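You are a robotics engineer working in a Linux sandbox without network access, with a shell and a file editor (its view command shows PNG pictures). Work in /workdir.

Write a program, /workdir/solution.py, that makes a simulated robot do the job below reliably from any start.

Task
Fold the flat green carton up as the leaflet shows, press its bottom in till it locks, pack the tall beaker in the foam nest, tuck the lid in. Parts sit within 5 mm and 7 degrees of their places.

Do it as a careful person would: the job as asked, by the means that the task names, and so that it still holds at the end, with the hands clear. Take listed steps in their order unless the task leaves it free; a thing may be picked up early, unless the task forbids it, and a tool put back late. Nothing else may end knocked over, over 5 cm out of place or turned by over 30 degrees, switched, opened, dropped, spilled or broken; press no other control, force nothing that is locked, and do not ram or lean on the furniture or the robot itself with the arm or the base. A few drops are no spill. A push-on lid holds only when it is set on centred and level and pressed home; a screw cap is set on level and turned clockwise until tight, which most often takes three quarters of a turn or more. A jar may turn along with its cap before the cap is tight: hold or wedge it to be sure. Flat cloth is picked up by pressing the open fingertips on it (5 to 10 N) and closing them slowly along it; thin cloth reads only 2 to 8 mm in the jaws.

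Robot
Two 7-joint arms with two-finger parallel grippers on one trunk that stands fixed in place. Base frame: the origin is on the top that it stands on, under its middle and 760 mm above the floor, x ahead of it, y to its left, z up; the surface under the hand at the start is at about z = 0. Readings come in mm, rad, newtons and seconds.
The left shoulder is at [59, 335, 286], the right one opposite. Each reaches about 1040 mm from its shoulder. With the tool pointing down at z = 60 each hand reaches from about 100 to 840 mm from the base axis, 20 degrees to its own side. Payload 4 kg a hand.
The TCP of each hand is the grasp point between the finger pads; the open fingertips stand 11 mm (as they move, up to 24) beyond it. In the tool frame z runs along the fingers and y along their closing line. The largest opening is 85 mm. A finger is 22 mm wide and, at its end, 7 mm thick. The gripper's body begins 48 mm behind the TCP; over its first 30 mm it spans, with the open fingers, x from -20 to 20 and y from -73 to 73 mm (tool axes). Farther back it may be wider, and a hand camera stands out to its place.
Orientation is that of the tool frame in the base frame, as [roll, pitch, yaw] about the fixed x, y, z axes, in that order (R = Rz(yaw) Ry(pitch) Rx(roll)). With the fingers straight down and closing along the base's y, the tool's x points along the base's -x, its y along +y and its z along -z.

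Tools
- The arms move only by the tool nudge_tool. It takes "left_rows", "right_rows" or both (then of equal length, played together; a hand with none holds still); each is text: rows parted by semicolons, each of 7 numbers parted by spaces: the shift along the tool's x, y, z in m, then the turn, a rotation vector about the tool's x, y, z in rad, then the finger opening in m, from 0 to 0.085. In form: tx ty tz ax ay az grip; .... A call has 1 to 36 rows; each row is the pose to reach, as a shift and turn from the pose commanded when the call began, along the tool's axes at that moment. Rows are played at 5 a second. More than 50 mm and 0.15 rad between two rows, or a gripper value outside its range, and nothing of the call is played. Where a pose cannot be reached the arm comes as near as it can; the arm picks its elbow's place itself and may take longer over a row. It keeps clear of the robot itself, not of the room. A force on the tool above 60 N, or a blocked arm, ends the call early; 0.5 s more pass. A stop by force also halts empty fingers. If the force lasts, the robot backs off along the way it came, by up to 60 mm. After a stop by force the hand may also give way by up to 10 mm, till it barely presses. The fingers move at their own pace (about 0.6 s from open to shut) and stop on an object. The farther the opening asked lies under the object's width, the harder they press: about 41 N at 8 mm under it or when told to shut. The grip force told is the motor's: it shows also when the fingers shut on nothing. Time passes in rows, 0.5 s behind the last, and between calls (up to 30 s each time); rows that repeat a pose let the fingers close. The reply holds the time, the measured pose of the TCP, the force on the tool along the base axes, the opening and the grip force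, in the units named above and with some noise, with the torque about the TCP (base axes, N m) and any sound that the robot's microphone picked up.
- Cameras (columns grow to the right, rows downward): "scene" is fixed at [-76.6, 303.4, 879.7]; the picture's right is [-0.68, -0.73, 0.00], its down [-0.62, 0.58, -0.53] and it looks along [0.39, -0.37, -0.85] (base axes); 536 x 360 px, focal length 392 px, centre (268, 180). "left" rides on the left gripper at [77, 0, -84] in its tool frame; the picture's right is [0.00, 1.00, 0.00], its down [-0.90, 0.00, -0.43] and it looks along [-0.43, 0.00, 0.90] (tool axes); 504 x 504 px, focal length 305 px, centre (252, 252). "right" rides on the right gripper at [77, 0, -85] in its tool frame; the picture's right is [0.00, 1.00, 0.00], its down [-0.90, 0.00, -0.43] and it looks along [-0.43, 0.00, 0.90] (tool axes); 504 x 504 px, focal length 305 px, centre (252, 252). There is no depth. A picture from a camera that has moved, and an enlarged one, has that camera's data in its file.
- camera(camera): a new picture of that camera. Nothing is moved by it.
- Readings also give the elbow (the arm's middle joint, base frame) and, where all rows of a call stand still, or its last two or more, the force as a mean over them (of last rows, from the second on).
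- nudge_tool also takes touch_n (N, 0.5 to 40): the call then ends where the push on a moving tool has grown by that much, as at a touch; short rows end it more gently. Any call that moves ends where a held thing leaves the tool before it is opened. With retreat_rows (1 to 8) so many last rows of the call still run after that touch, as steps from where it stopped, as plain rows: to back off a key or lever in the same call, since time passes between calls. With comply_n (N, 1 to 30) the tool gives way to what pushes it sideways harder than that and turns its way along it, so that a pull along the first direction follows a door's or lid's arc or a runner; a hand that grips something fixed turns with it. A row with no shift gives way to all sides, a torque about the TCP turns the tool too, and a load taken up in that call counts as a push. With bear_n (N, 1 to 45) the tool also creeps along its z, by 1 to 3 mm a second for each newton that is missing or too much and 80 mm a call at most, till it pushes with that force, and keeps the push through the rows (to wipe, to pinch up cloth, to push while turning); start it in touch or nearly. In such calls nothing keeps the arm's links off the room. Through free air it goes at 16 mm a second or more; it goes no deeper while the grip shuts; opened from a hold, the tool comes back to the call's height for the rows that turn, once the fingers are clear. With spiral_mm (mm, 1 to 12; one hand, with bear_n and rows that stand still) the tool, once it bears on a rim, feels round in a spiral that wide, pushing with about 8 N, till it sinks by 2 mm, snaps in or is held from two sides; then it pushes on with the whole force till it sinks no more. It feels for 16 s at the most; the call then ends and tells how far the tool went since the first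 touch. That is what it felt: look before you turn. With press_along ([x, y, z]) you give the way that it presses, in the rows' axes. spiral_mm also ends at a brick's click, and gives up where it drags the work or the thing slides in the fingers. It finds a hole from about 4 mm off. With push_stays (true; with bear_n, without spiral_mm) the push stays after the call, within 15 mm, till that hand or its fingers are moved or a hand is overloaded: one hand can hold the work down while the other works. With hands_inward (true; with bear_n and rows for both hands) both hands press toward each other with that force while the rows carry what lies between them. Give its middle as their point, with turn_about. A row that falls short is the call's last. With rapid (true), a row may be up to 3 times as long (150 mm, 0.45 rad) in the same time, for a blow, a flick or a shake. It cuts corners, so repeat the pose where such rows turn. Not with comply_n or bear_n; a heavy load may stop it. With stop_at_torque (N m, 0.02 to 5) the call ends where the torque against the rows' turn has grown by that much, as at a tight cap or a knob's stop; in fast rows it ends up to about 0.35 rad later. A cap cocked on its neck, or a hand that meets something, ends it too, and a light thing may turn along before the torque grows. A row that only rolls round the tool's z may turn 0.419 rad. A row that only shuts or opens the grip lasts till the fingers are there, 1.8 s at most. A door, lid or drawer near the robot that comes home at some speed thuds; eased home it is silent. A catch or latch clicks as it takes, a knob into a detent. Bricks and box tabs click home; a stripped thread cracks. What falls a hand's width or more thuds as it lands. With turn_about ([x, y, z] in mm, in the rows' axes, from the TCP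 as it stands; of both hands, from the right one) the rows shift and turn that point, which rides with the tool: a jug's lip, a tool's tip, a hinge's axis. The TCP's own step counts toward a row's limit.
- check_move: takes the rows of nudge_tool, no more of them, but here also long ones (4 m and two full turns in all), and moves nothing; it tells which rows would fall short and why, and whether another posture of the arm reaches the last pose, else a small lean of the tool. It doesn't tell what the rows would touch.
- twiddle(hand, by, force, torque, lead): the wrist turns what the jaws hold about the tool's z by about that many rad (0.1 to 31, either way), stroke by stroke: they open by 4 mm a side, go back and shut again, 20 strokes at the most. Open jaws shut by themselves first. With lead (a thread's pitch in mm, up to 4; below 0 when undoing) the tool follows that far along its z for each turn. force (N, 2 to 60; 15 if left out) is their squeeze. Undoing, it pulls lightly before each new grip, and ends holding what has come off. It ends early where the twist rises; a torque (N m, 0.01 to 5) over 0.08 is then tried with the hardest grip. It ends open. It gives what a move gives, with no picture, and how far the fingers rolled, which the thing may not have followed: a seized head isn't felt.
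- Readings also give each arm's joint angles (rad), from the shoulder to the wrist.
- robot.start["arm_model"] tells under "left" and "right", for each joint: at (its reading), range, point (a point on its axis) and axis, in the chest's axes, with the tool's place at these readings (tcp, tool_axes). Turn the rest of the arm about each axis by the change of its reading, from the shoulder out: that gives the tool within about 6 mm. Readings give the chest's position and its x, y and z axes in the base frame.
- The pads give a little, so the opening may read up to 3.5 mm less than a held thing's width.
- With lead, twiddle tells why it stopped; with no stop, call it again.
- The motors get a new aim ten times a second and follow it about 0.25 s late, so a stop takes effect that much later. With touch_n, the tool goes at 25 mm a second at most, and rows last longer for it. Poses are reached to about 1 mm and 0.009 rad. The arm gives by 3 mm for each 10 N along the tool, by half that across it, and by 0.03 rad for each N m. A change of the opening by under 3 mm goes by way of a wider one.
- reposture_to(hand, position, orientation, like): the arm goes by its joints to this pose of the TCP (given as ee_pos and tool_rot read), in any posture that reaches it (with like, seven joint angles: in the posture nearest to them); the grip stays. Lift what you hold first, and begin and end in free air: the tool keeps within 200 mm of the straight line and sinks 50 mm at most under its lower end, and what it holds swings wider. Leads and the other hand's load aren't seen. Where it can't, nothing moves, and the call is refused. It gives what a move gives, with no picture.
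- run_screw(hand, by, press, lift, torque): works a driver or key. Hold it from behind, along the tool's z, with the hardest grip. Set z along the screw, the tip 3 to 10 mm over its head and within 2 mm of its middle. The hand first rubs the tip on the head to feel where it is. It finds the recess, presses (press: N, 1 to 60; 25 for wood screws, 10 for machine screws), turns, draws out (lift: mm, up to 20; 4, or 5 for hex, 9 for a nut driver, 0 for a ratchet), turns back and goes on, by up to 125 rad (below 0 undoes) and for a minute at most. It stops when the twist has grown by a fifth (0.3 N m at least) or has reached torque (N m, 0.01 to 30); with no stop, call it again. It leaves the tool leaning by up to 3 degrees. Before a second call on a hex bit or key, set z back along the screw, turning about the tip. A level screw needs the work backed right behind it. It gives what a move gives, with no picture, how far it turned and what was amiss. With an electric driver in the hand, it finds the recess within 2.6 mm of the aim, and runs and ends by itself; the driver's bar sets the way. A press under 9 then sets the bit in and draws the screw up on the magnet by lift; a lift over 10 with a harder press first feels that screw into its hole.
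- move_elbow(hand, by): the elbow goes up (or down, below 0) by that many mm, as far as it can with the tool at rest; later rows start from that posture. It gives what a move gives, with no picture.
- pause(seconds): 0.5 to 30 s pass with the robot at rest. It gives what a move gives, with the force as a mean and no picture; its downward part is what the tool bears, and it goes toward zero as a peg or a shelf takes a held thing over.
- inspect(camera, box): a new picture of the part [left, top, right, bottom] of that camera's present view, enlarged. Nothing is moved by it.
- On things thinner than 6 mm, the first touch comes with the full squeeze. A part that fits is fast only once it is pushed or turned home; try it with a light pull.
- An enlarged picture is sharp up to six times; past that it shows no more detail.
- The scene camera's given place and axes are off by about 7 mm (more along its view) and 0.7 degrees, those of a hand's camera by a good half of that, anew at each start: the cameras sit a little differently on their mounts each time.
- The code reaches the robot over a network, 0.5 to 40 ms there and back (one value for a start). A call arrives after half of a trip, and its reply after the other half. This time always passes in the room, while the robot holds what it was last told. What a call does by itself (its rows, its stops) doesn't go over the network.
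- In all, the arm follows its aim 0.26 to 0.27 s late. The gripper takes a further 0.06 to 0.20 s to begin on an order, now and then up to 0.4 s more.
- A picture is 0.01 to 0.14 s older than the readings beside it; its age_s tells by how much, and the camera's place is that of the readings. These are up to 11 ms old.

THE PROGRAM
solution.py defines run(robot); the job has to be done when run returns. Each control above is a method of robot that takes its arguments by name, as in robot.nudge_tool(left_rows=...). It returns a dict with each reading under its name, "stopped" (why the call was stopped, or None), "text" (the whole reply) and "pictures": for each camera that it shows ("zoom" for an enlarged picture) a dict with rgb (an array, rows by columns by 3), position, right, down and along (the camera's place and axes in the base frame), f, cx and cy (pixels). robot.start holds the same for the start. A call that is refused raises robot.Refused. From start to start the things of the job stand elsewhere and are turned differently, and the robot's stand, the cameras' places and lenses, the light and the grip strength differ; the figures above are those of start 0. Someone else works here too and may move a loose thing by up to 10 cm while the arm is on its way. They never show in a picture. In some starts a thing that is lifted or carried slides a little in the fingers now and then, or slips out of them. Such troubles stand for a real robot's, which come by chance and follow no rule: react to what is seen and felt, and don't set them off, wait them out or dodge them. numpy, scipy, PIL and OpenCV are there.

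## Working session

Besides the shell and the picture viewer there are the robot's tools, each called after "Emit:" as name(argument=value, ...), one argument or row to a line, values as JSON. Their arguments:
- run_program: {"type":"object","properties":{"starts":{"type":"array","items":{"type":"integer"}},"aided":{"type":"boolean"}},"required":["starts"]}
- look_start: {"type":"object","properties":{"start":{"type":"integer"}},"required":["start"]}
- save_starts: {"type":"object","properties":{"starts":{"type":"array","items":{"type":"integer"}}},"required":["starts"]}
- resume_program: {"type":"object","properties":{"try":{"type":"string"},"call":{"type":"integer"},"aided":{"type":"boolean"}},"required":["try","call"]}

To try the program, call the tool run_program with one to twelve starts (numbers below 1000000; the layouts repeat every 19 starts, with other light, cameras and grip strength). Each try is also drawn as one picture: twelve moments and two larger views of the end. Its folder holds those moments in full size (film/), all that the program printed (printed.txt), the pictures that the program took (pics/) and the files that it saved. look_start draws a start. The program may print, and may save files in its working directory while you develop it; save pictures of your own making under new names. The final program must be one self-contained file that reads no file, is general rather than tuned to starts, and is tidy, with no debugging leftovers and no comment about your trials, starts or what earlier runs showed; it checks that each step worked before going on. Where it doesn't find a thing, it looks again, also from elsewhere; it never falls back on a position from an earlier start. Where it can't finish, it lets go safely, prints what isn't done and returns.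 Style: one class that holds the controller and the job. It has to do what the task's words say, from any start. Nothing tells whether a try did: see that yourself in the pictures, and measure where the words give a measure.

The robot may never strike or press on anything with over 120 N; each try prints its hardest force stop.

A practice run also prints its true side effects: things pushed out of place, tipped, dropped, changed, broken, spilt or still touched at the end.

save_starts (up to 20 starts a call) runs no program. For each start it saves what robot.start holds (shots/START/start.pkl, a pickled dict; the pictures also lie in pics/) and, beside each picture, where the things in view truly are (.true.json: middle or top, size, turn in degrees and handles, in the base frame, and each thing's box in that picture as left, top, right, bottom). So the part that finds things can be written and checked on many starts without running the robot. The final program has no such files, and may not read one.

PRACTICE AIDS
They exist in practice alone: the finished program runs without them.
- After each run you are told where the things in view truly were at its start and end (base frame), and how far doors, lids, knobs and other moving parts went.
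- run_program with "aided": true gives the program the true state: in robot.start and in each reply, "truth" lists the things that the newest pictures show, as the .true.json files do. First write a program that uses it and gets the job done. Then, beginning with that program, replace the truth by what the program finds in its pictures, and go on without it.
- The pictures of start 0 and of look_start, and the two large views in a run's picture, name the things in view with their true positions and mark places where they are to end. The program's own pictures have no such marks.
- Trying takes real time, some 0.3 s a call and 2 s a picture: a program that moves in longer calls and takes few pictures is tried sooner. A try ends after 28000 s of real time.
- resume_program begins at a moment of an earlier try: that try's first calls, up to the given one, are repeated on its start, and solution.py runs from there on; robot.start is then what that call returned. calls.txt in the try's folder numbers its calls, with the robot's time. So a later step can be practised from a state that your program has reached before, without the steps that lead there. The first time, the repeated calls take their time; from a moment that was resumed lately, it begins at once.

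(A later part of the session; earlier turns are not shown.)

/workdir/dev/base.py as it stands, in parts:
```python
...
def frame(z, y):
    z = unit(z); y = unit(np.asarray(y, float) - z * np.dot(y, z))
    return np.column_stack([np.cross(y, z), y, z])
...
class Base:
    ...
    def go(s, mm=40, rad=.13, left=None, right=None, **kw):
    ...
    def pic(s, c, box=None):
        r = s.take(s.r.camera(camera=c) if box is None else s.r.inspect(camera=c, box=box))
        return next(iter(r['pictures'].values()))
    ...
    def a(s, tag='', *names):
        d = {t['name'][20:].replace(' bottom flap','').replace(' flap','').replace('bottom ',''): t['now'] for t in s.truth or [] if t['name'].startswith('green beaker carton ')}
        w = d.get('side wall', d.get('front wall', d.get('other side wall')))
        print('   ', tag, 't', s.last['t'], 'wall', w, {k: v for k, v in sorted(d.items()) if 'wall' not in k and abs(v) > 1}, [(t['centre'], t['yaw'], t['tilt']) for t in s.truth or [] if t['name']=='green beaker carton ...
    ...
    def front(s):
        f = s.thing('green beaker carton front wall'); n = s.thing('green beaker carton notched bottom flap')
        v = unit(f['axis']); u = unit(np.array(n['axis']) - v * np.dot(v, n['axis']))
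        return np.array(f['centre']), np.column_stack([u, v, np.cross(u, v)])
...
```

```bash
cd /workdir && ls && cat dev/base.py && cat dev/t2.py && ls dev runs tmp
```

```text
dev
pics
runs
shots
solution.py
start0
tmp
import numpy as np, pickle, json
from scipy.spatial.transform import Rotation as Rot
from PIL import Image
np.set_printoptions(precision=1, suppress=True, linewidth=200)

def unit(v):
    v = np.asarray(v, float); return v / np.linalg.norm(v)
def frame(z, y):
    z = unit(z); y = unit(np.asarray(y, float) - z * np.dot(y, z))
    return np.column_stack([np.cross(y, z), y, z])
def rot(axis, deg):
    return Rot.from_rotvec(unit(axis) * np.radians(deg)).as_matrix()
def down(deg=0):
    return rot([0, 0, 1], deg) @ frame([0, 0, -1], [0, 1, 0])
Z = np.array([0, 0, 1.])

class Base:
    def __init__(s, robot):
        s.model = robot.start.get('arm_model') or pickle.load(open('/workdir/shots/0/start.pkl','rb'))['arm_model']
        s.r = robot; s.last = robot.start; s.truth = robot.start.get('truth')
        s.cmd = {h: s.pose(h) for h in ('left', 'right')}
        s.grip = {h: min(85, s.last[h + '_opening']) if s.last[h+'_finger_force']<3 else 0 for h in ('left', 'right')}
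    def pose(s, h):
        return np.array(s.last[h + '_ee_pos'], float), Rot.from_euler('xyz', s.last[h + '_tool_rot']).as_matrix()
    def take(s, r):
        if 't' in r and 'left_ee_pos' in r: s.last = r
        if 'truth' in r: s.truth = r['truth']
        return r
    def interp(s, h, way, mm, rad):
        p, R = s.cmd[h]; g = s.grip[h]; out = []
        for w in way:
            p1 = p if w[0] is None else np.array(w[0], float)
            R1 = R if len(w) < 2 or w[1] is None else w[1]
            g1 = g if len(w) < 3 or w[2] is None else w[2]
            rv = Rot.from_matrix(R.T @ R1).as_rotvec()
            n = max(1, int(np.ceil(max(np.linalg.norm(p1 - p) / mm, np.linalg.norm(rv) / rad) - 1e-6)))
            for k in range(1, n + 1):
                out.append((p + (p1 - p) * k / n, R @ Rot.from_rotvec(rv * k / n).as_matrix(), g1))
            p, R, g = p1, R1, g1
        return out
    def rows(s, h, poses):
        p0, R0 = s.cmd[h]
        return '; '.join(' '.join('%.5f' % v for v in (*(R0.T @ (p - p0) / 1000), *Rot.from_matrix(R0.T @ R).as_rotvec(), min(.085, max(0, g / 1000)))) for p, R, g in poses)
    def go(s, mm=40, rad=.13, left=None, right=None, **kw):
        paths = {h: s.interp(h, w, mm, rad) for h, w in (('left', left), ('right', right)) if w}
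        n = max(len(p) for p in paths.values())
        for h in paths: paths[h] += [paths[h][-1]] * (n - len(paths[h]))
        k = 0
        while k < n:
            m = min(36, n - k)
            for h in paths:
                for j in range(m):
                    if np.linalg.norm(Rot.from_matrix(s.cmd[h][1].T @ paths[h][k + j][1]).as_rotvec()) > 2.8: m = j; break
            r = s.take(s.r.nudge_tool(**{h + '_rows': s.rows(h, p[k:k + m]) for h, p in paths.items()}, **kw))
            k += m
            for h in paths:
                s.cmd[h] = paths[h][k - 1][:2]; s.grip[h] = paths[h][k - 1][2]
            if r['stopped']:
                print('STOP', r['stopped'])
                for h in paths: s.cmd[h] = s.pose(h)
                break
        for h in paths:
            e = s.pose(h)[0] - s.cmd[h][0]
            ea = np.degrees(np.linalg.norm(Rot.from_matrix(s.pose(h)[1].T @ s.cmd[h][1]).as_rotvec()))
            if np.linalg.norm(e) > 4 or ea > 2: print('  OFF', h, e, round(ea, 1), [l for l in r['text'].split('\n') if 'short' in l or 'reach' in l])
        return r
    def mv(s, h, p=None, R=None, g=None, **kw):
        return s.go(**{h: [(p, R, g)]}, **kw)
    def st(s, tag=''):
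        r = s.last
        for h in ('left', 'right'):
            print(tag, h[0], np.array(r[h + '_ee_pos']), 'F', np.array(r.get(h + '_mean force', r[h + '_wrist_force'])), 'op', r[h + '_opening'], r[h + '_finger_force'], 'q', [round(v,2) for v in r[h + '_joint angles']])
        for l in r['text'].split('\n'):
            if 'sound' in l or 'click' in l or 'thud' in l: print('   ', l)
    def pic(s, c, box=None):
        r = s.take(s.r.camera(camera=c) if box is None else s.r.inspect(camera=c, box=box))
        return next(iter(r['pictures'].values()))
    def thing(s, name):
        for t in s.truth or []:
            if t['name'] == name: return t
    def parts(s):
        for t in s.truth or []:
            if t['name'].startswith('green') or t['name'] in ('foam nest', 'tall beaker'): print('   ', {k: v for k, v in t.items() if k not in ('moves',)})
    def cam_pose(s, at, along, dist, right):
        a = unit(along); rr = unit(np.asarray(right, float) - a * np.dot(a, right)); d = np.cross(a, rr)
        C = np.column_stack([rr, d, a]); T = np.column_stack([[0, 1, 0], [-.902, 0, -.432], [-.432, 0, .902]])
        R = C @ np.linalg.inv(T); R = Rot.from_matrix(R).as_matrix()
        return np.asarray(at, float) - a * dist - R @ [77, 0, -84.5], R
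    def ang(s):
        print('    ang', {t['name'][20:].replace(' bottom flap','').replace(' flap',''): t['now'] for t in s.truth or [] if t['name'].startswith('green beaker carton ')}, [(t['centre'], t['yaw'], t['tilt']) for t in s.truth or [] if t['name']=='green beaker carton'])
    def a(s, tag='', *names):
        d = {t['name'][20:].replace(' bottom flap','').replace(' flap','').replace('bottom ',''): t['now'] for t in s.truth or [] if t['name'].startswith('green beaker carton ')}
        w = d.get('side wall', d.get('front wall', d.get('other side wall')))
        print('   ', tag, 't', s.last['t'], 'wall', w, {k: v for k, v in sorted(d.items()) if 'wall' not in k and abs(v) > 1}, [(t['centre'], t['yaw'], t['tilt']) for t in s.truth or [] if t['name']=='green beaker carton'])
    def fk(s, h, q):
        m = s.model[h]; R = np.eye(3); t = np.zeros(3); pts = []; axs = []
        for a, p, q0, qi in zip(m['axis'], m['point'], m['at'], q):
            a = unit(a); p = np.array(p); pts.append(R @ p + t); axs.append(R @ a)
            Q = Rot.from_rotvec(a * (qi - q0)).as_matrix(); t = t + R @ (p - Q @ p); R = R @ Q
        o = np.array([0, 0, 285.8])
        return R @ m['tcp'] + t + o, R @ np.array(m['tool_axes']).T, np.array(pts) + o, np.array(axs)
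    def ik(s, h, p, R, q, up=1.0, n=60):
        q = np.array(q, float); lo, hi = np.array(s.model[h]['range']).T
        for k in range(n):
            p0, R0, pts, axs = s.fk(h, q)
            e = np.r_[(p - p0) / 300, Rot.from_matrix(R @ R0.T).as_rotvec()]
            J = np.vstack([np.cross(axs, p0 - pts).T / 300, axs.T])
            Ji = J.T @ np.linalg.inv(J @ J.T + 1e-3 * np.eye(6))
            g = np.zeros(7); g[:3] = np.cross(axs[:3], pts[3] - pts[:3])[:, 2] / 300
            dq = Ji @ e + (np.eye(7) - Ji @ J) @ g * up * (0.5 if k < n - 8 else 0)
            q = q + dq * min(1, .4 / max(1e-9, abs(dq).max()))
            q[::2] = (q[::2] + np.pi) % (2 * np.pi) - np.pi; q[1::2] = np.clip(q[1::2], lo[1::2], hi[1::2])
        return q, np.linalg.norm(e) * 300
    def q(s, h): return np.array(s.last[h + '_joint angles'])
    def best(s, h, p, R):
        out = []
        az = np.arctan2(p[1] - (330 if h == 'left' else -330), p[0] - 60) * (-1 if h == 'left' else 1)
        for q5, q6 in ((0, 1.2), (0, -1.0), (1.5, 1.2), (-1.5, 1.2)):
            q, e = s.ik(h, p, R, [az, .5, 0, 1.6, q5, q6, 0])
            out.append((e + 3 * abs(q[4]) + 100 * max(0, abs(q[::2]).max() - 2.95), q, e))
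        return min(out, key=lambda o: o[0])[1:]
    def jump(s, h, p, R, like=None):
        p = np.array(p, float)
        if like is None: like, e = s.best(h, p, R)
        r = s.take(s.r.reposture_to(hand=h, position=[float(v) for v in p], orientation=[float(v) for v in Rot.from_matrix(R).as_euler('xyz')], like=[float(v) for v in np.clip(like, -3.04, 3.04)]))
        s.cmd[h] = (p, R)
        if r['stopped']: print('STOP', r['stopped']); s.cmd[h] = s.pose(h)
        return r
    def front(s):
        f = s.thing('green beaker carton front wall'); n = s.thing('green beaker carton notched bottom flap')
        v = unit(f['axis']); u = unit(np.array(n['axis']) - v * np.dot(v, n['axis']))
        return np.array(f['centre']), np.column_stack([u, v, np.cross(u, v)])
    def sim(s, h, way, q=None, show=True):
        q = s.q(h) if q is None else np.array(q, float); keep = s.cmd[h]; s.cmd[h] = s.fk(h, q)[:2]; qs = []
        for w in way:
            for p, R, g in s.interp(h, [w], 40, .13):
                for k in range(3):
                    p0, R0, pts, axs = s.fk(h, q)
                    e = np.r_[(p - p0) / 300, Rot.from_matrix(R @ R0.T).as_rotvec()]
                    J = np.vstack([np.cross(axs, p0 - pts).T / 300, axs.T])
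                    q = q + J.T @ np.linalg.solve(J @ J.T + 1e-3 * np.eye(6), e)
                qs.append(q); s.cmd[h] = (p, R)
            if show: print('   sim', h, np.round(q, 2).tolist(), 'elbow', pts[3].round())
        s.cmd[h] = keep; qs = np.array(qs); lo, hi = np.array(s.model[h]['range']).T
        if show: print('   margin', np.round(np.minimum(qs - lo, hi - qs).min(0), 2).tolist())
        return q
def run(robot):
    b = Base(robot)
    b.grip['left']=15; b.grip['right']=30
    b.pic('right'); b.pic('scene')
    c,F=b.front(); F=np.array([[-1,0,0],[0,-1,0],[0,0,1.]]); u,v,w=F.T; print(c)
    P=lambda a,bb,z: c+F@[a,bb,z]
    def E(a,s,z,phi,g):
        R=rot(u,phi)@frame(-v,w)
        return P(a,60-s,z)-R[:,2]*23+R[:,1]*g/2, R, g
    print(E(0,0,0,30,20)[1][:,2])
    b.go(right=[E(-30,-150,60,30,20),E(-30,-20,10,30,20)]); b.a()
    b.pic('right')
    b.go(right=[E(-30,-5,-3,30,20),E(-30,9,-7,30,20)],mm=5); b.a('in')
    b.go(right=[E(-30,11,-5,20,16),E(-30,13,-3,10,10),E(-30,15,-2,0,4)]); b.a('level')
    b.go(right=[E(-30,66,-2,0,4)],mm=8); b.a('deep'); b.st()
    for uu in (0,25,35,38,40,41,42,43,44):
        b.go(right=[E(uu,66,-2,0,4)],mm=6); b.a(uu); print('     ',b.last['right_wrist_force'],b.last['left_wrist_force'],b.last['right_ee_pos'],b.front()[0])
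dev:
base.py
t1.py
t2.py

runs:
002_start1
003_start8
004_start0
005_start0
006_start0
007_start0
008_start0
009_start0
010_start0
011_start0
012_start0
013_start0
014_start0

tmp:
a.png
b.png
m0.png
m12.png
m18.png
m6.png
mont.py
mp.py
rect.py
s.py
s1.py
```

View /workdir/start0/pics/000_scene.png

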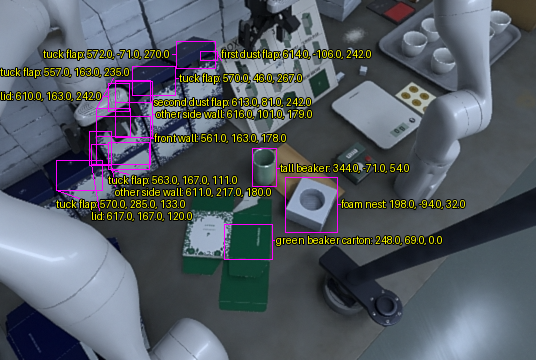

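```bash
cd /workdir && ls runs/011_start0 runs/011_start0/pics runs/012_start0/pics runs/014_start0/pics && cat runs/012_start0/calls.txt | cut -c1-160 && cat runs/012_start0/printed.txt | cut -c1-260 | head -60; cat dev/t1.py; cat tmp/mp.py tmp/s.py tmp/rect.py; nproc; python -c "import mujoco" 
```

```text
runs/011_start0:
calls.txt
film
film.png
pics
printed.txt
solution.py

runs/011_start0/pics:
023_right.json
023_right.png
024_scene.json
024_scene.png
026_right.json
026_right.png
042_right.json
042_right.png
043_scene.json
043_scene.png

runs/012_start0/pics:
041_scene.json
041_scene.png
042_right.json
042_right.png
050_left.json
050_left.png
065_left.json
065_left.png

runs/014_start0/pics:
022_right.json
022_right.png
023_scene.json
023_scene.png
025_right.json
025_right.png
1 1.9 s nudge_tool
2 1.9 s camera
3 4.5 s nudge_tool
4 4.5 s camera
5 6.4 s nudge_tool
6 7.1 s nudge_tool
7 7.9 s nudge_tool
8 8.6 s nudge_tool
9 9.5 s nudge_tool
10 10.5 s nudge_tool
11 11.4 s nudge_tool
12 11.4 s camera
13 13.9 s pause
14 18.2 s nudge_tool
15 19.4 s nudge_tool
16 24.3 s nudge_tool
17 25.4 s nudge_tool
18 25.4 s camera
19 25.5 s camera
20 27.8 s nudge_tool
21 27.8 s camera
22 29.1 s nudge_tool
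23 31.1 s nudge_tool
24 32.2 s nudge_tool
25 33.1 s nudge_tool
26 34.0 s nudge_tool
27 35.0 s nudge_tool
28 36.3 s nudge_tool
29 37.4 s nudge_tool
30 38.4 s nudge_tool
31 39.1 s nudge_tool
32 39.8 s nudge_tool
33 39.8 s camera
34 39.9 s camera
35 40.6 s nudge_tool
36 41.3 s nudge_tool
37 42.1 s nudge_tool
38 43.6 s nudge_tool
39 44.7 s nudge_tool
40 47.7 s nudge_tool
41 47.7 s camera
42 48.8 s nudge_tool
43 50.7 s nudge_tool
44 52.3 s nudge_tool
45 54.6 s nudge_tool
46 56.5 s nudge_tool
47 59.1 s nudge_tool
48 61.2 s nudge_tool
49 64.1 s nudge_tool
50 66.7 s nudge_tool
51 70.2 s pause
52 71.1 s nudge_tool
53 71.1 s camera
    36 t 40.6 wall 78.7 {'first dust': -8.9, 'first hooked': -1.2, 'lid': -3.3, 'notched': 26.9} [([411.0, 40.0, 247.0], -180.0, 4)]
    39 t 41.3 wall 81.8 {'first dust': -7.6, 'first hooked': -1.2, 'lid': -3.3, 'notched': 26.9} [([405.0, 39.0, 246.0], -180.0, 4)]
    41 t 42.1 wall 84.1 {'first dust': -11.5, 'first hooked': -1.2, 'lid': -3.3, 'notched': 26.9} [([401.0, 39.0, 246.0], -180.0, 4)]
     t 43.6 wall 85.5 {'first dust': -17.1, 'first hooked': -1.2, 'lid': -2.5, 'notched': 23.8} [([398.0, 35.0, 246.0], 180.0, 1)]
[-1.  0.  1.]
     t 44.7 wall 85.4 {'first dust': -17.0, 'first hooked': -1.2, 'lid': -2.5, 'notched': 13.4} [([397.0, 34.0, 245.0], 180.0, 1)]
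[-1.  0.  0.]
     t 47.7 wall 85.4 {'first dust': -17.0, 'first hooked': -1.2, 'lid': -2.5, 'notched': 13.3} [([397.0, 34.0, 245.0], 180.0, 1)]
 l [393.2 224.  363. ] F [ 0.4 -0.2 -0.2] op 0.1 33.5 q [-0.91, 0.66, -0.52, 2.02, -1.0, 1.58, 2.54]
 r [350.9   8.5 344.2] F [-0.3 -0.3  0.2] op 1.0 33.1 q [-0.31, 0.64, -0.55, 2.33, -1.64, 1.25, -1.79]
     t 47.7 wall 85.4 {'first dust': -17.0, 'first hooked': -1.2, 'lid': -2.5, 'notched': 13.3} [([397.0, 34.0, 245.0], 180.0, 1)]
    60 t 50.7 wall 85.4 {'first dust': -17.0, 'first hooked': -1.2, 'lid': -2.5, 'notched': 55.7} [([397.0, 34.0, 245.0], 180.0, 1)]
[-0.21, 0.45, 0.2]
    rel t 52.3 wall 85.4 {'first dust': -17.0, 'first hooked': -1.2, 'lid': -2.5, 'notched': 28.0} [([397.0, 34.0, 245.0], 180.0, 1)]
    90 t 54.6 wall 88.6 {'first dust': -2.8, 'first hooked': -3.0, 'lid': -2.6, 'notched': 81.4} [([391.0, 33.0, 245.0], 179.0, 1)]
[1.83, 8.68, 0.49]
    rel t 56.5 wall 85.2 {'first dust': -8.1, 'first hooked': -1.1, 'lid': -2.6, 'notched': 41.1} [([397.0, 33.0, 245.0], 179.0, 1)]
    115 t 59.1 wall 88.8 {'first dust': -2.0, 'lid': -2.5, 'notched': 119.9} [([391.0, 32.0, 245.0], 178.0, 1)]
[0.58, 1.89, 0.08]
    rel t 61.2 wall 88.8 {'first dust': -2.0, 'lid': -2.5, 'notched': 118.0} [([391.0, 32.0, 245.0], 178.0, 1)]
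    135 t 64.1 wall 86.3 {'first dust': -1.8, 'lid': -2.6, 'notched': 163.1} [([396.0, 33.0, 246.0], 178.0, 1)]
[0.02, 0.4, -0.31]
    rel t 66.7 wall 86.1 {'first dust': -1.8, 'lid': -2.6, 'notched': 163.0} [([396.0, 32.0, 245.0], 178.0, 1)]
     t 70.2 wall 86.2 {'first dust': -1.8, 'lid': -2.6, 'notched': 162.6} [([396.0, 32.0, 245.0], 178.0, 1)]
def run(robot):
    b = Base(robot)
    c = np.array([248,69,0.]); 
    u = np.array([np.cos(np.radians(44)), np.sin(np.radians(44)), 0]); v = np.cross(Z,u)
    b.go(left=[b.cam_pose(c+u*50+v*40, -Z, 330, [0,1,0])], right=[((430,-230,330),)])
    b.st()
    b.pic('left'); b.parts()
    for box in ([0,0,252,252],[252,0,504,252],[0,150,252,402],[252,150,504,402]):
        b.pic('left', box)
    b.parts()
    b.go(left=[((350,300,300),down(0))])
    print(b.r.check_move(right_rows=b.rows('right',b.interp('right',[b.cam_pose((520,-260,130),(1,0,-.7),340,(0,1,0))],40,.13)))['text'])
    b.go(right=[b.cam_pose((520,-260,130),(1,0,-.7),340,(0,1,0))])
    b.st()
    b.pic('right')
    for box in ([80,80,252,252],[252,80,424,252],[80,200,252,372],[252,200,424,372]):
        b.pic('right', box)
import sys, glob, numpy as np
from PIL import Image, ImageDraw
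# usage: mp.py out cols gain files...
out, cols, gain = sys.argv[1], int(sys.argv[2]), float(sys.argv[3])
fs = sys.argv[4:]
ims=[Image.open(f).convert('RGB') for f in fs]
W=max(i.width for i in ims); H=max(i.height for i in ims)
M=Image.new('RGB',(W*cols,H*((len(ims)+cols-1)//cols)))
for j,(f,im) in enumerate(zip(fs,ims)):
    im=Image.fromarray((255*(np.asarray(im)/255.)**(1/gain)).astype('uint8'))
    ImageDraw.Draw(im).text((4,4),f.split('/')[-1][:-4],fill=(255,255,0))
    M.paste(im,((j%cols)*W,(j//cols)*H))
M.save(out)
import sys; sys.path.insert(0,'/workdir/dev')
from base import *
class Rb: pass
r=Rb(); r.start=pickle.load(open('/workdir/shots/0/start.pkl','rb')); b=Base(r)
import json, numpy as np, cv2
def load(f):
    p=json.load(open(f+'.json')); p['rgb']=cv2.imread(f+'.png'); return p
def proj(p,P):
    d=P-np.array(p['position']); z=d@np.array(p['along'])
    return np.stack([p['cx']+p['f']*(d@np.array(p['right']))/z, p['cy']+p['f']*(d@np.array(p['down']))/z],-1)
if __name__=='__main__':
    c=np.array([248,69,0.]); a=np.radians(44); u=np.array([np.cos(a),np.sin(a),0]); v=np.array([-u[1],u[0],0])
    S=3.5
    U,V=np.meshgrid(np.arange(-80,180,1/S),np.arange(200,-150,-1/S))
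    H=np.where((V>100)&(U<56),0.5,np.clip(2+(U+53)*0.07,0,9)); H=np.where((V>61)&(U>56),2+(U-53)*.07,H)
    P=c+U[...,None]*u+V[...,None]*v+H[...,None]*np.array([0,0,1])
    out=np.zeros(U.shape+(3,),'uint8')
    for n in ('002_left','003_zoom','004_zoom','005_zoom','006_zoom'):
        p=load('runs/004_start0/pics/'+n); q=(proj(p,P)-.5).astype('float32')
        im=cv2.remap(p['rgb'],q[...,0],q[...,1],cv2.INTER_CUBIC)
        m=(q>1).all(-1)&(q<502).all(-1); out[m]=im[m]
    out=(255*(out/255.)**(1/1.7)).astype('uint8')
    for x in range(-80,180,20):
        cv2.line(out,(int((x+80)*S),0),(int((x+80)*S),2000),(0,255,255),1); cv2.putText(out,str(x),(int((x+80)*S)+2,12),0,.4,(0,0,255))
    for y in range(-140,200,20):
        cv2.line(out,(0,int((200-y)*S)),(2000,int((200-y)*S)),(0,255,255),1); cv2.putText(out,str(y),(2,int((200-y)*S)-2),0,.4,(0,0,255))
    cv2.imwrite('tmp/a.png',out)
2
```

```bash
cd /workdir && python tmp/mp.py tmp/m.png 3 1.5 runs/011_start0/pics/023_right.png runs/011_start0/pics/026_right.png runs/011_start0/pics/042_right.png runs/012_start0/pics/041_scene.png runs/012_start0/pics/050_left.png runs/012_start0/pics/065_left.png && python tmp/rect.py && cat runs/011_start0/solution.py | sed -n '/^def run/,$p' && cat runs/008_start0/solution.py | sed -n '/^def run/,$p' && cat runs/012_start0/solution.py | sed -n '/^def run/,$p'
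```

```text
def run(robot):
    b = Base(robot)
    b.grip['left']=15
    off=np.array([-90,140,0.])
    def at(c,yaw,tilt=0):
        F=rot(Z,yaw); R=rot(F[:,0],tilt)@frame(-Z,F[:,0])
        return np.array(c)-F@off, R
    b.go(right=[((400,-300,400),down(-90),30),((400,-300,400),down(-180))],left=[at((330,100,380),y) for y in range(61,181,17)],mm=49,rad=.149)
    b.go(left=[((350,150,340),at((0,0,0),180,20)[1])],right=[((400,-280,400),down(-260)),((390,-230,340),frame([0,1,0],[0,0,1]))],mm=49,rad=.149); b.st(); b.a()
    b.pic('right'); b.pic('scene'); b.a(); print(b.front())
    c,F=b.front(); u,v,w=F.T
    P=lambda a,bb,z: c+F@[a,bb,z]
    R=frame(-v,w)
    b.go(right=[(P(-20,200,7),R,30),(P(-20,90,7),)]); b.a()
    b.pic('right')
    b.go(right=[(P(-20,62,7),)],mm=8); b.a()
    b.go(right=[(P(-20,62,0),None,5)]*3,mm=8); b.a()
    for vv in (50,40,30,24):
        b.go(right=[(P(-20,vv,0),)],mm=5); b.a(vv)
    for uu in (0,15,25,30,33):
        b.go(right=[(P(uu,24,0),)],mm=5); b.a(uu)
    b.go(right=[(None,None,0)]*3); b.a(); b.st(); print(b.front()[0]-c)
    b.pic('right'); b.pic('scene')
def run(robot):
    b = Base(robot)
    c = np.array([248,69,0.]); 
    u = np.array([np.cos(np.radians(44)), np.sin(np.radians(44)), 0]); v = np.cross(Z,u)
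    P = lambda a,bb,z: c+u*a+v*bb+Z*z
    b.go(left=[b.cam_pose(c+u*50+v*0, -Z, 330, [0,1,0])], right=[((430,-230,330),None,85)])
    b.pic('left')
    R=frame(-Z,u)
    b.go(left=[(P(137,-117,100),R,48),(P(137,-117,25.5),)])
    b.pic('left')
    b.go(left=[(None,None,15)]*5,mm=4); b.st(); b.a()
    for z in (45,65,100,150,220,300):
        b.go(left=[(P(137,-117,z),)]); b.a(z)
    b.st(); b.pic('scene')
    b.take(robot.pause(seconds=2)); b.a(); b.parts()
    b.go(left=[(None,rot(v,-60)@R)]); b.a()
    b.go(left=[(None,rot(v,-90)@R)]); b.a(); b.st()
def run(robot):
    b = Base(robot)
    b.grip['left']=15; b.grip['right']=5
    c=np.array([391.,34,344]); F=np.array([[-1,0,0],[0,-1,0],[0,0,1.]]); u,v,w=F.T
    P=lambda a,bb,z: c+F@[a,bb,z]
    b.cmd['right']=(P(33,24,0),frame(-v,w))
    b.pic('scene'); b.pic('right')
    for uu in (36,39,41):
        b.go(right=[(P(uu,24,0),)],mm=5); b.a(uu)
    b.go(right=[(None,None,0)]*3); b.a(); print(b.front()[0]-c)
    b.go(left=[(None,None,40)]*2); b.a(); print(b.front()[0]-c)
    R=frame(v,u)
    b.go(left=[(b.cmd['left'][0]+[0,50,30],),(P(0,-190,20),R,0)]); b.a(); b.st()
    b.pic('left'); b.a()
    def arc(d,r=32):
        n=np.radians(d); return (P(0,-60-r*np.cos(n)-24,-r*np.sin(n)+11),)
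    b.go(left=[(P(0,-140,20),),arc(0)])
    for top in (60,90,115,135):
        b.go(left=[arc(d) for d in range(15,top+1,15)]+[arc(top)]*3); b.a(top); print(b.last['left_mean force'])
        b.go(left=[arc(d) for d in range(top,-1,-15)]); b.a('rel')
    b.take(robot.pause(seconds=3)); b.a()
    b.go(left=[(P(0,-190,20),)])
    b.pic('left')
```

View /workdir/tmp/m.png

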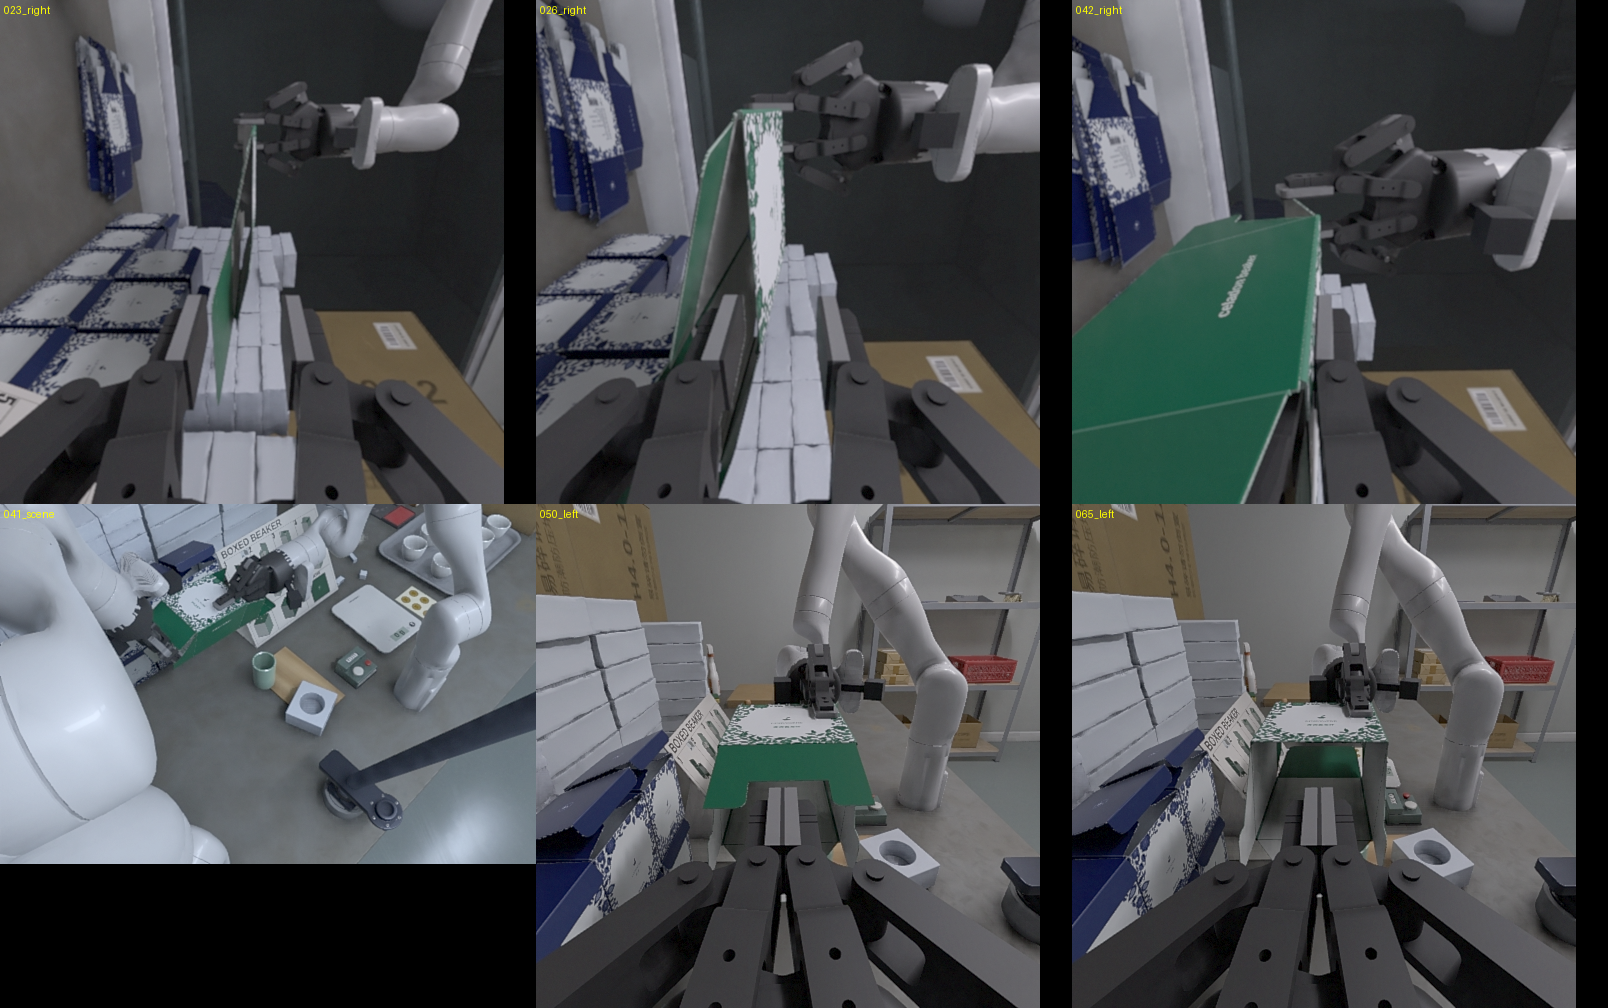

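View /workdir/tmp/a.png

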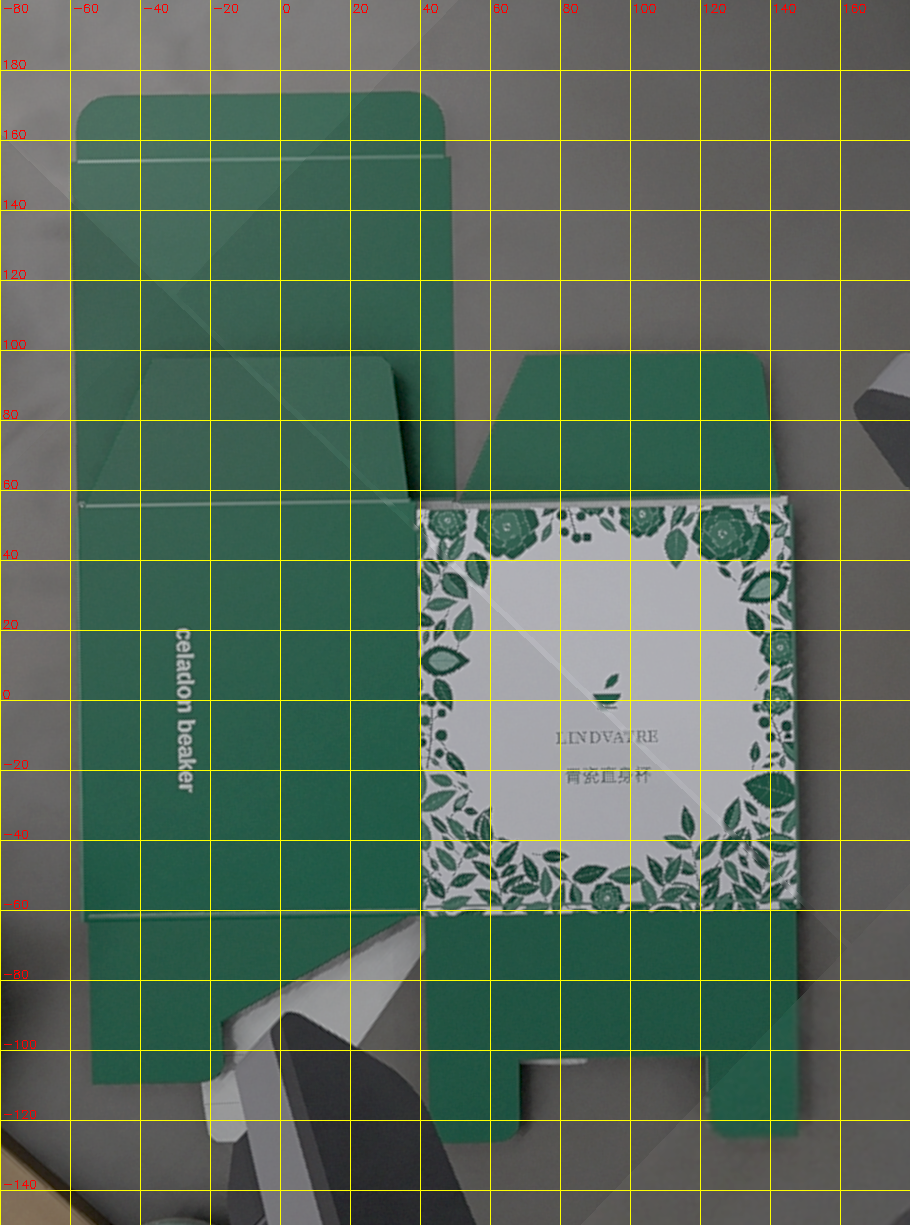

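```bash
cd /workdir && cat > dev/t3.py <<'E'
def run(robot):
    b = Base(robot)
    b.grip['left']=0; b.grip['right']=0
    b.go(left=[(b.cmd['left'][0]+[0,50,0],)])
    b.pic('left'); b.pic('scene')
    c,F=b.front(); u,v,w=F.T; print(c,F.round(3).tolist())
    T=lambda a,s,z: c+F@[a,-60-s-23.5,z]
    R=frame(v,u)
    def hook(sg,d,r=32):
        n=np.radians(d); k=np.clip((d-60)/60,0,1)
        return (T(sg*(52.5-r*np.sin(n)+7-14*k),r*np.cos(n),-76),R)
    for sg in (1,-1):
        b.go(left=[(T(sg*70,75,-76),R),(T(sg*70,32,-76),)])
        for lo,hi in ((0,90),(105,135),(150,165)):
            b.go(left=[hook(sg,d) for d in range(lo,hi+1,15)]+[hook(sg,hi)]*2); b.a(hi); print(b.last['left_mean force'])
        b.go(left=[hook(sg,135),hook(sg,105),(T(0,0,-76),),(T(0,75,-76),)]); b.a('rel')
    b.pic('left')
E
cat dev/base.py dev/t3.py > solution.py
```

```text
(no output)
```

Emit:
resume_program(
  try="012_start0",
  call=50,
  aided=true,
)

```text
start 0: the program ran to its end; ended at 84 s after 14 calls; force stops 0; side effects: beaker carton front is still touched; picture: runs/015_start0/film.png
truly, at the start (base frame, mm): green beaker carton middle [248.0, 69.0, 0.0], turned 44.0 degrees; foam nest middle [198.0, -94.0, 32.0], turned -68.0 degrees; tall beaker middle [344.0, -71.0, 54.0], turned -138.0 degrees; tuck flap middle [557.0, 163.0, 235.0], turned to 63.0 degrees (shut 90.0, open 0.0); front wall middle [561.0, 163.0, 178.0], turned to 89.9 degrees (shut 0.0, open 90.0); lid middle [610.0, 163.0, 242.0], turned to 87.2 degrees (shut 90.0, open -15.0); other side wall middle [611.0, 217.0, 180.0], turned to 89.9 degrees (shut 0.0, open 90.0); tuck flap middle [563.0, 167.0, 111.0], turned to 58.0 degrees (shut 90.0, open 0.0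); notched bottom flap middle [591.0, 163.0, 122.0], turned to 89.9 degrees (shut 90.0, open 0.0); tuck flap middle [570.0, 285.0, 133.0], turned to 86.0 degrees (shut 90.0, open 0.0); second dust flap middle [613.0, 81.0, 242.0], turned to 80.0 degrees (shut 90.0, open 0.0); other side wall middle [616.0, 101.0, 179.0], turned to 89.9 degrees (shut 0.0, open 90.0); first dust flap middle [614.0, -106.0, 242.0], turned to 80.0 degrees (shut 90.0, open 0.0); tuck flap middle [572.0, -71.0, 270.0], turned to 78.0 degrees (shut 90.0, open 0.0); tuck flap middle [570.0, 46.0, 267.0], turned to 87.0 degrees (shut 90.0, open 0.0); lid middle [617.0, 167.0, 120.0], turned to 90.1 degrees (shut 90.0, open -15.0)
truly, at the end (base frame, mm): green beaker carton middle [391.0, 33.0, 245.0], turned 178.0 degrees; foam nest middle [198.0, -94.0, 32.0], turned -68.0 degrees; tall beaker middle [344.0, -71.0, 54.0], turned -138.0 degrees; green beaker carton front wall middle [390.0, 32.0, 344.0], turned to 88.8 degrees (shut 90.0, open 4.0); green beaker carton side wall middle [336.0, 34.0, 295.0], turned to 88.8 degrees (shut 90.0, open 4.0); green beaker carton first dust flap middle [332.0, -45.0, 296.0], turned to -1.8 degrees (shut 90.0, open 0.0); green beaker carton bottom tongue flap middle [395.0, 118.0, 247.0], turned to -0.6 degrees (shut 90.0, open 0.0); green beaker carton notched bottom flap middle [392.0, 75.0, 318.0], turned to 116.5 degrees (shut 90.0, open 0.0); green beaker carton second hooked bottom flap middle [429.0, 94.0, 279.0], turned to 73.1 degrees (shut 90.0, open 0.0); green beaker carton first hooked bottom flap middle [358.0, 95.0, 281.0], turned to 80.6 degrees (shut 90.0, open 0.0); green beaker carton other side wall middle [445.0, 30.0, 294.0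], turned to 88.8 degrees (shut 90.0, open 4.0); green beaker carton second dust flap middle [442.0, -50.0, 295.0], turned to 0.1 degrees (shut 90.0, open 0.0); green beaker carton lid middle [387.0, -76.0, 240.0], turned to -2.6 degrees (shut 90.0, open 0.0); tuck flap middle [557.0, 163.0, 235.0], turned to 63.0 degrees (shut 90.0, open 0.0); green beaker carton tuck flap middle [384.0, -135.0, 236.0], turned to 0.0 degrees (shut 90.0, open 0.0); front wall middle [561.0, 163.0, 178.0], turned to 89.9 degrees (shut 0.0, open 90.0)
truly, parts that move: tuck flap turns from 90 (shut) to 0 (open) degrees: 63 at the start, 63 to 63 on the way, 63 at the end; front wall turns from 0 (shut) to 90 (open) degrees: 89.9 at the start, 89.9 to 89.9 on the way, 89.9 at the end; lid turns from 90 (shut) to -15 (open) degrees: 87.2 at the start, 87.2 to 87.2 on the way, 87.2 at the end; other side wall turns from 0 (shut) to 90 (open) degrees: 89.9 at the start, 89.9 to 89.9 on the way, 89.9 at the end; tuck flap turns from 90 (shut) to 0 (open) degrees: 58 at the start, 58 to 58 on the way, 58 at the end; notched bottom flap turns from 90 (shut) to 0 (open) degrees: 89.9 at the start, 89.9 to 89.9 on the way, 89.9 at the end; tuck flap turns from 90 (shut) to 0 (open) degrees: 86 at the start, 86 to 86 on the way, 86 at the end; second dust flap turns from 90 (shut) to 0 (open) degrees: 80 at the start, 80 to 80 on the way, 80 at the end
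[390.  32. 344.] [[-0.999, -0.04, 0.009], [0.04, -0.999, -0.02], [0.01, -0.02, 1.0]]
    90 t 71.6 wall 86.1 {'first dust': -1.8, 'first hooked': 84.2, 'lid': -2.6, 'notched': 162.5} [([396.0, 32.0, 245.0], 178.0, 1)]
[0.06, 0.26, -0.05]
    135 t 73.2 wall 86.9 {'first dust': -1.8, 'first hooked': 128.9, 'lid': -2.6, 'notched': 159.9} [([394.0, 32.0, 245.0], 178.0, 1)]
[0.28, 0.05, -0.16]
    165 t 74.5 wall 91.2 {'first dust': -1.8, 'first hooked': 156.2, 'lid': -2.6, 'notched': 119.6} [([387.0, 32.0, 245.0], 178.0, 1)]
[0.09, -0.11, -0.13]
    rel t 76.0 wall 88.8 {'first dust': -1.8, 'first hooked': 80.7, 'lid': -2.6, 'notched': 121.2} [([391.0, 32.0, 245.0], 178.0, 1)]
    90 t 79.7 wall 90.4 {'first dust': -1.8, 'first hooked': 80.6, 'lid': -2.6, 'notched': 96.0, 'second hooked': 85.7} [([388.0, 32.0, 245.0], 178.0, 1)]
[0.28, 0.04, 0.3]
    135 t 81.2 wall 88.9 {'first dust': -1.8, 'first hooked': 80.6, 'lid': -2.6, 'notched': 108.9, 'second hooked': 125.7} [([392.0, 32.0, 245.0], 178.0, 1)]
[0.2, 0.42, 0.16]
    165 t 82.5 wall 88.5 {'first dust': -1.8, 'first hooked': 80.6, 'lid': -2.6, 'notched': 118.4, 'second hooked': 141.3} [([398.0, 29.0, 245.0], 177.0, 1)]
[-5.05, 1.22, 0.61]
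  OFF left [ 5.   1.3 -2.3] 0.2 []
    rel t 84.1 wall 88.8 {'first dust': -1.8, 'first hooked': 80.6, 'lid': -2.6, 'notched': 116.5, 'second hooked': 73.1} [([391.0, 33.0, 245.0], 178.0, 1)]
```

```bash
cd /workdir && ls runs/015_start0/pics && python tmp/mp.py tmp/m.png 2 1.5 runs/015_start0/pics/*left.png; tail -3 runs/015_start0/calls.txt
```

```text
068_left.json
068_left.png
069_scene.json
069_scene.png
082_left.json
082_left.png
62 82.5 s nudge_tool
63 84.1 s nudge_tool
64 84.1 s camera
```

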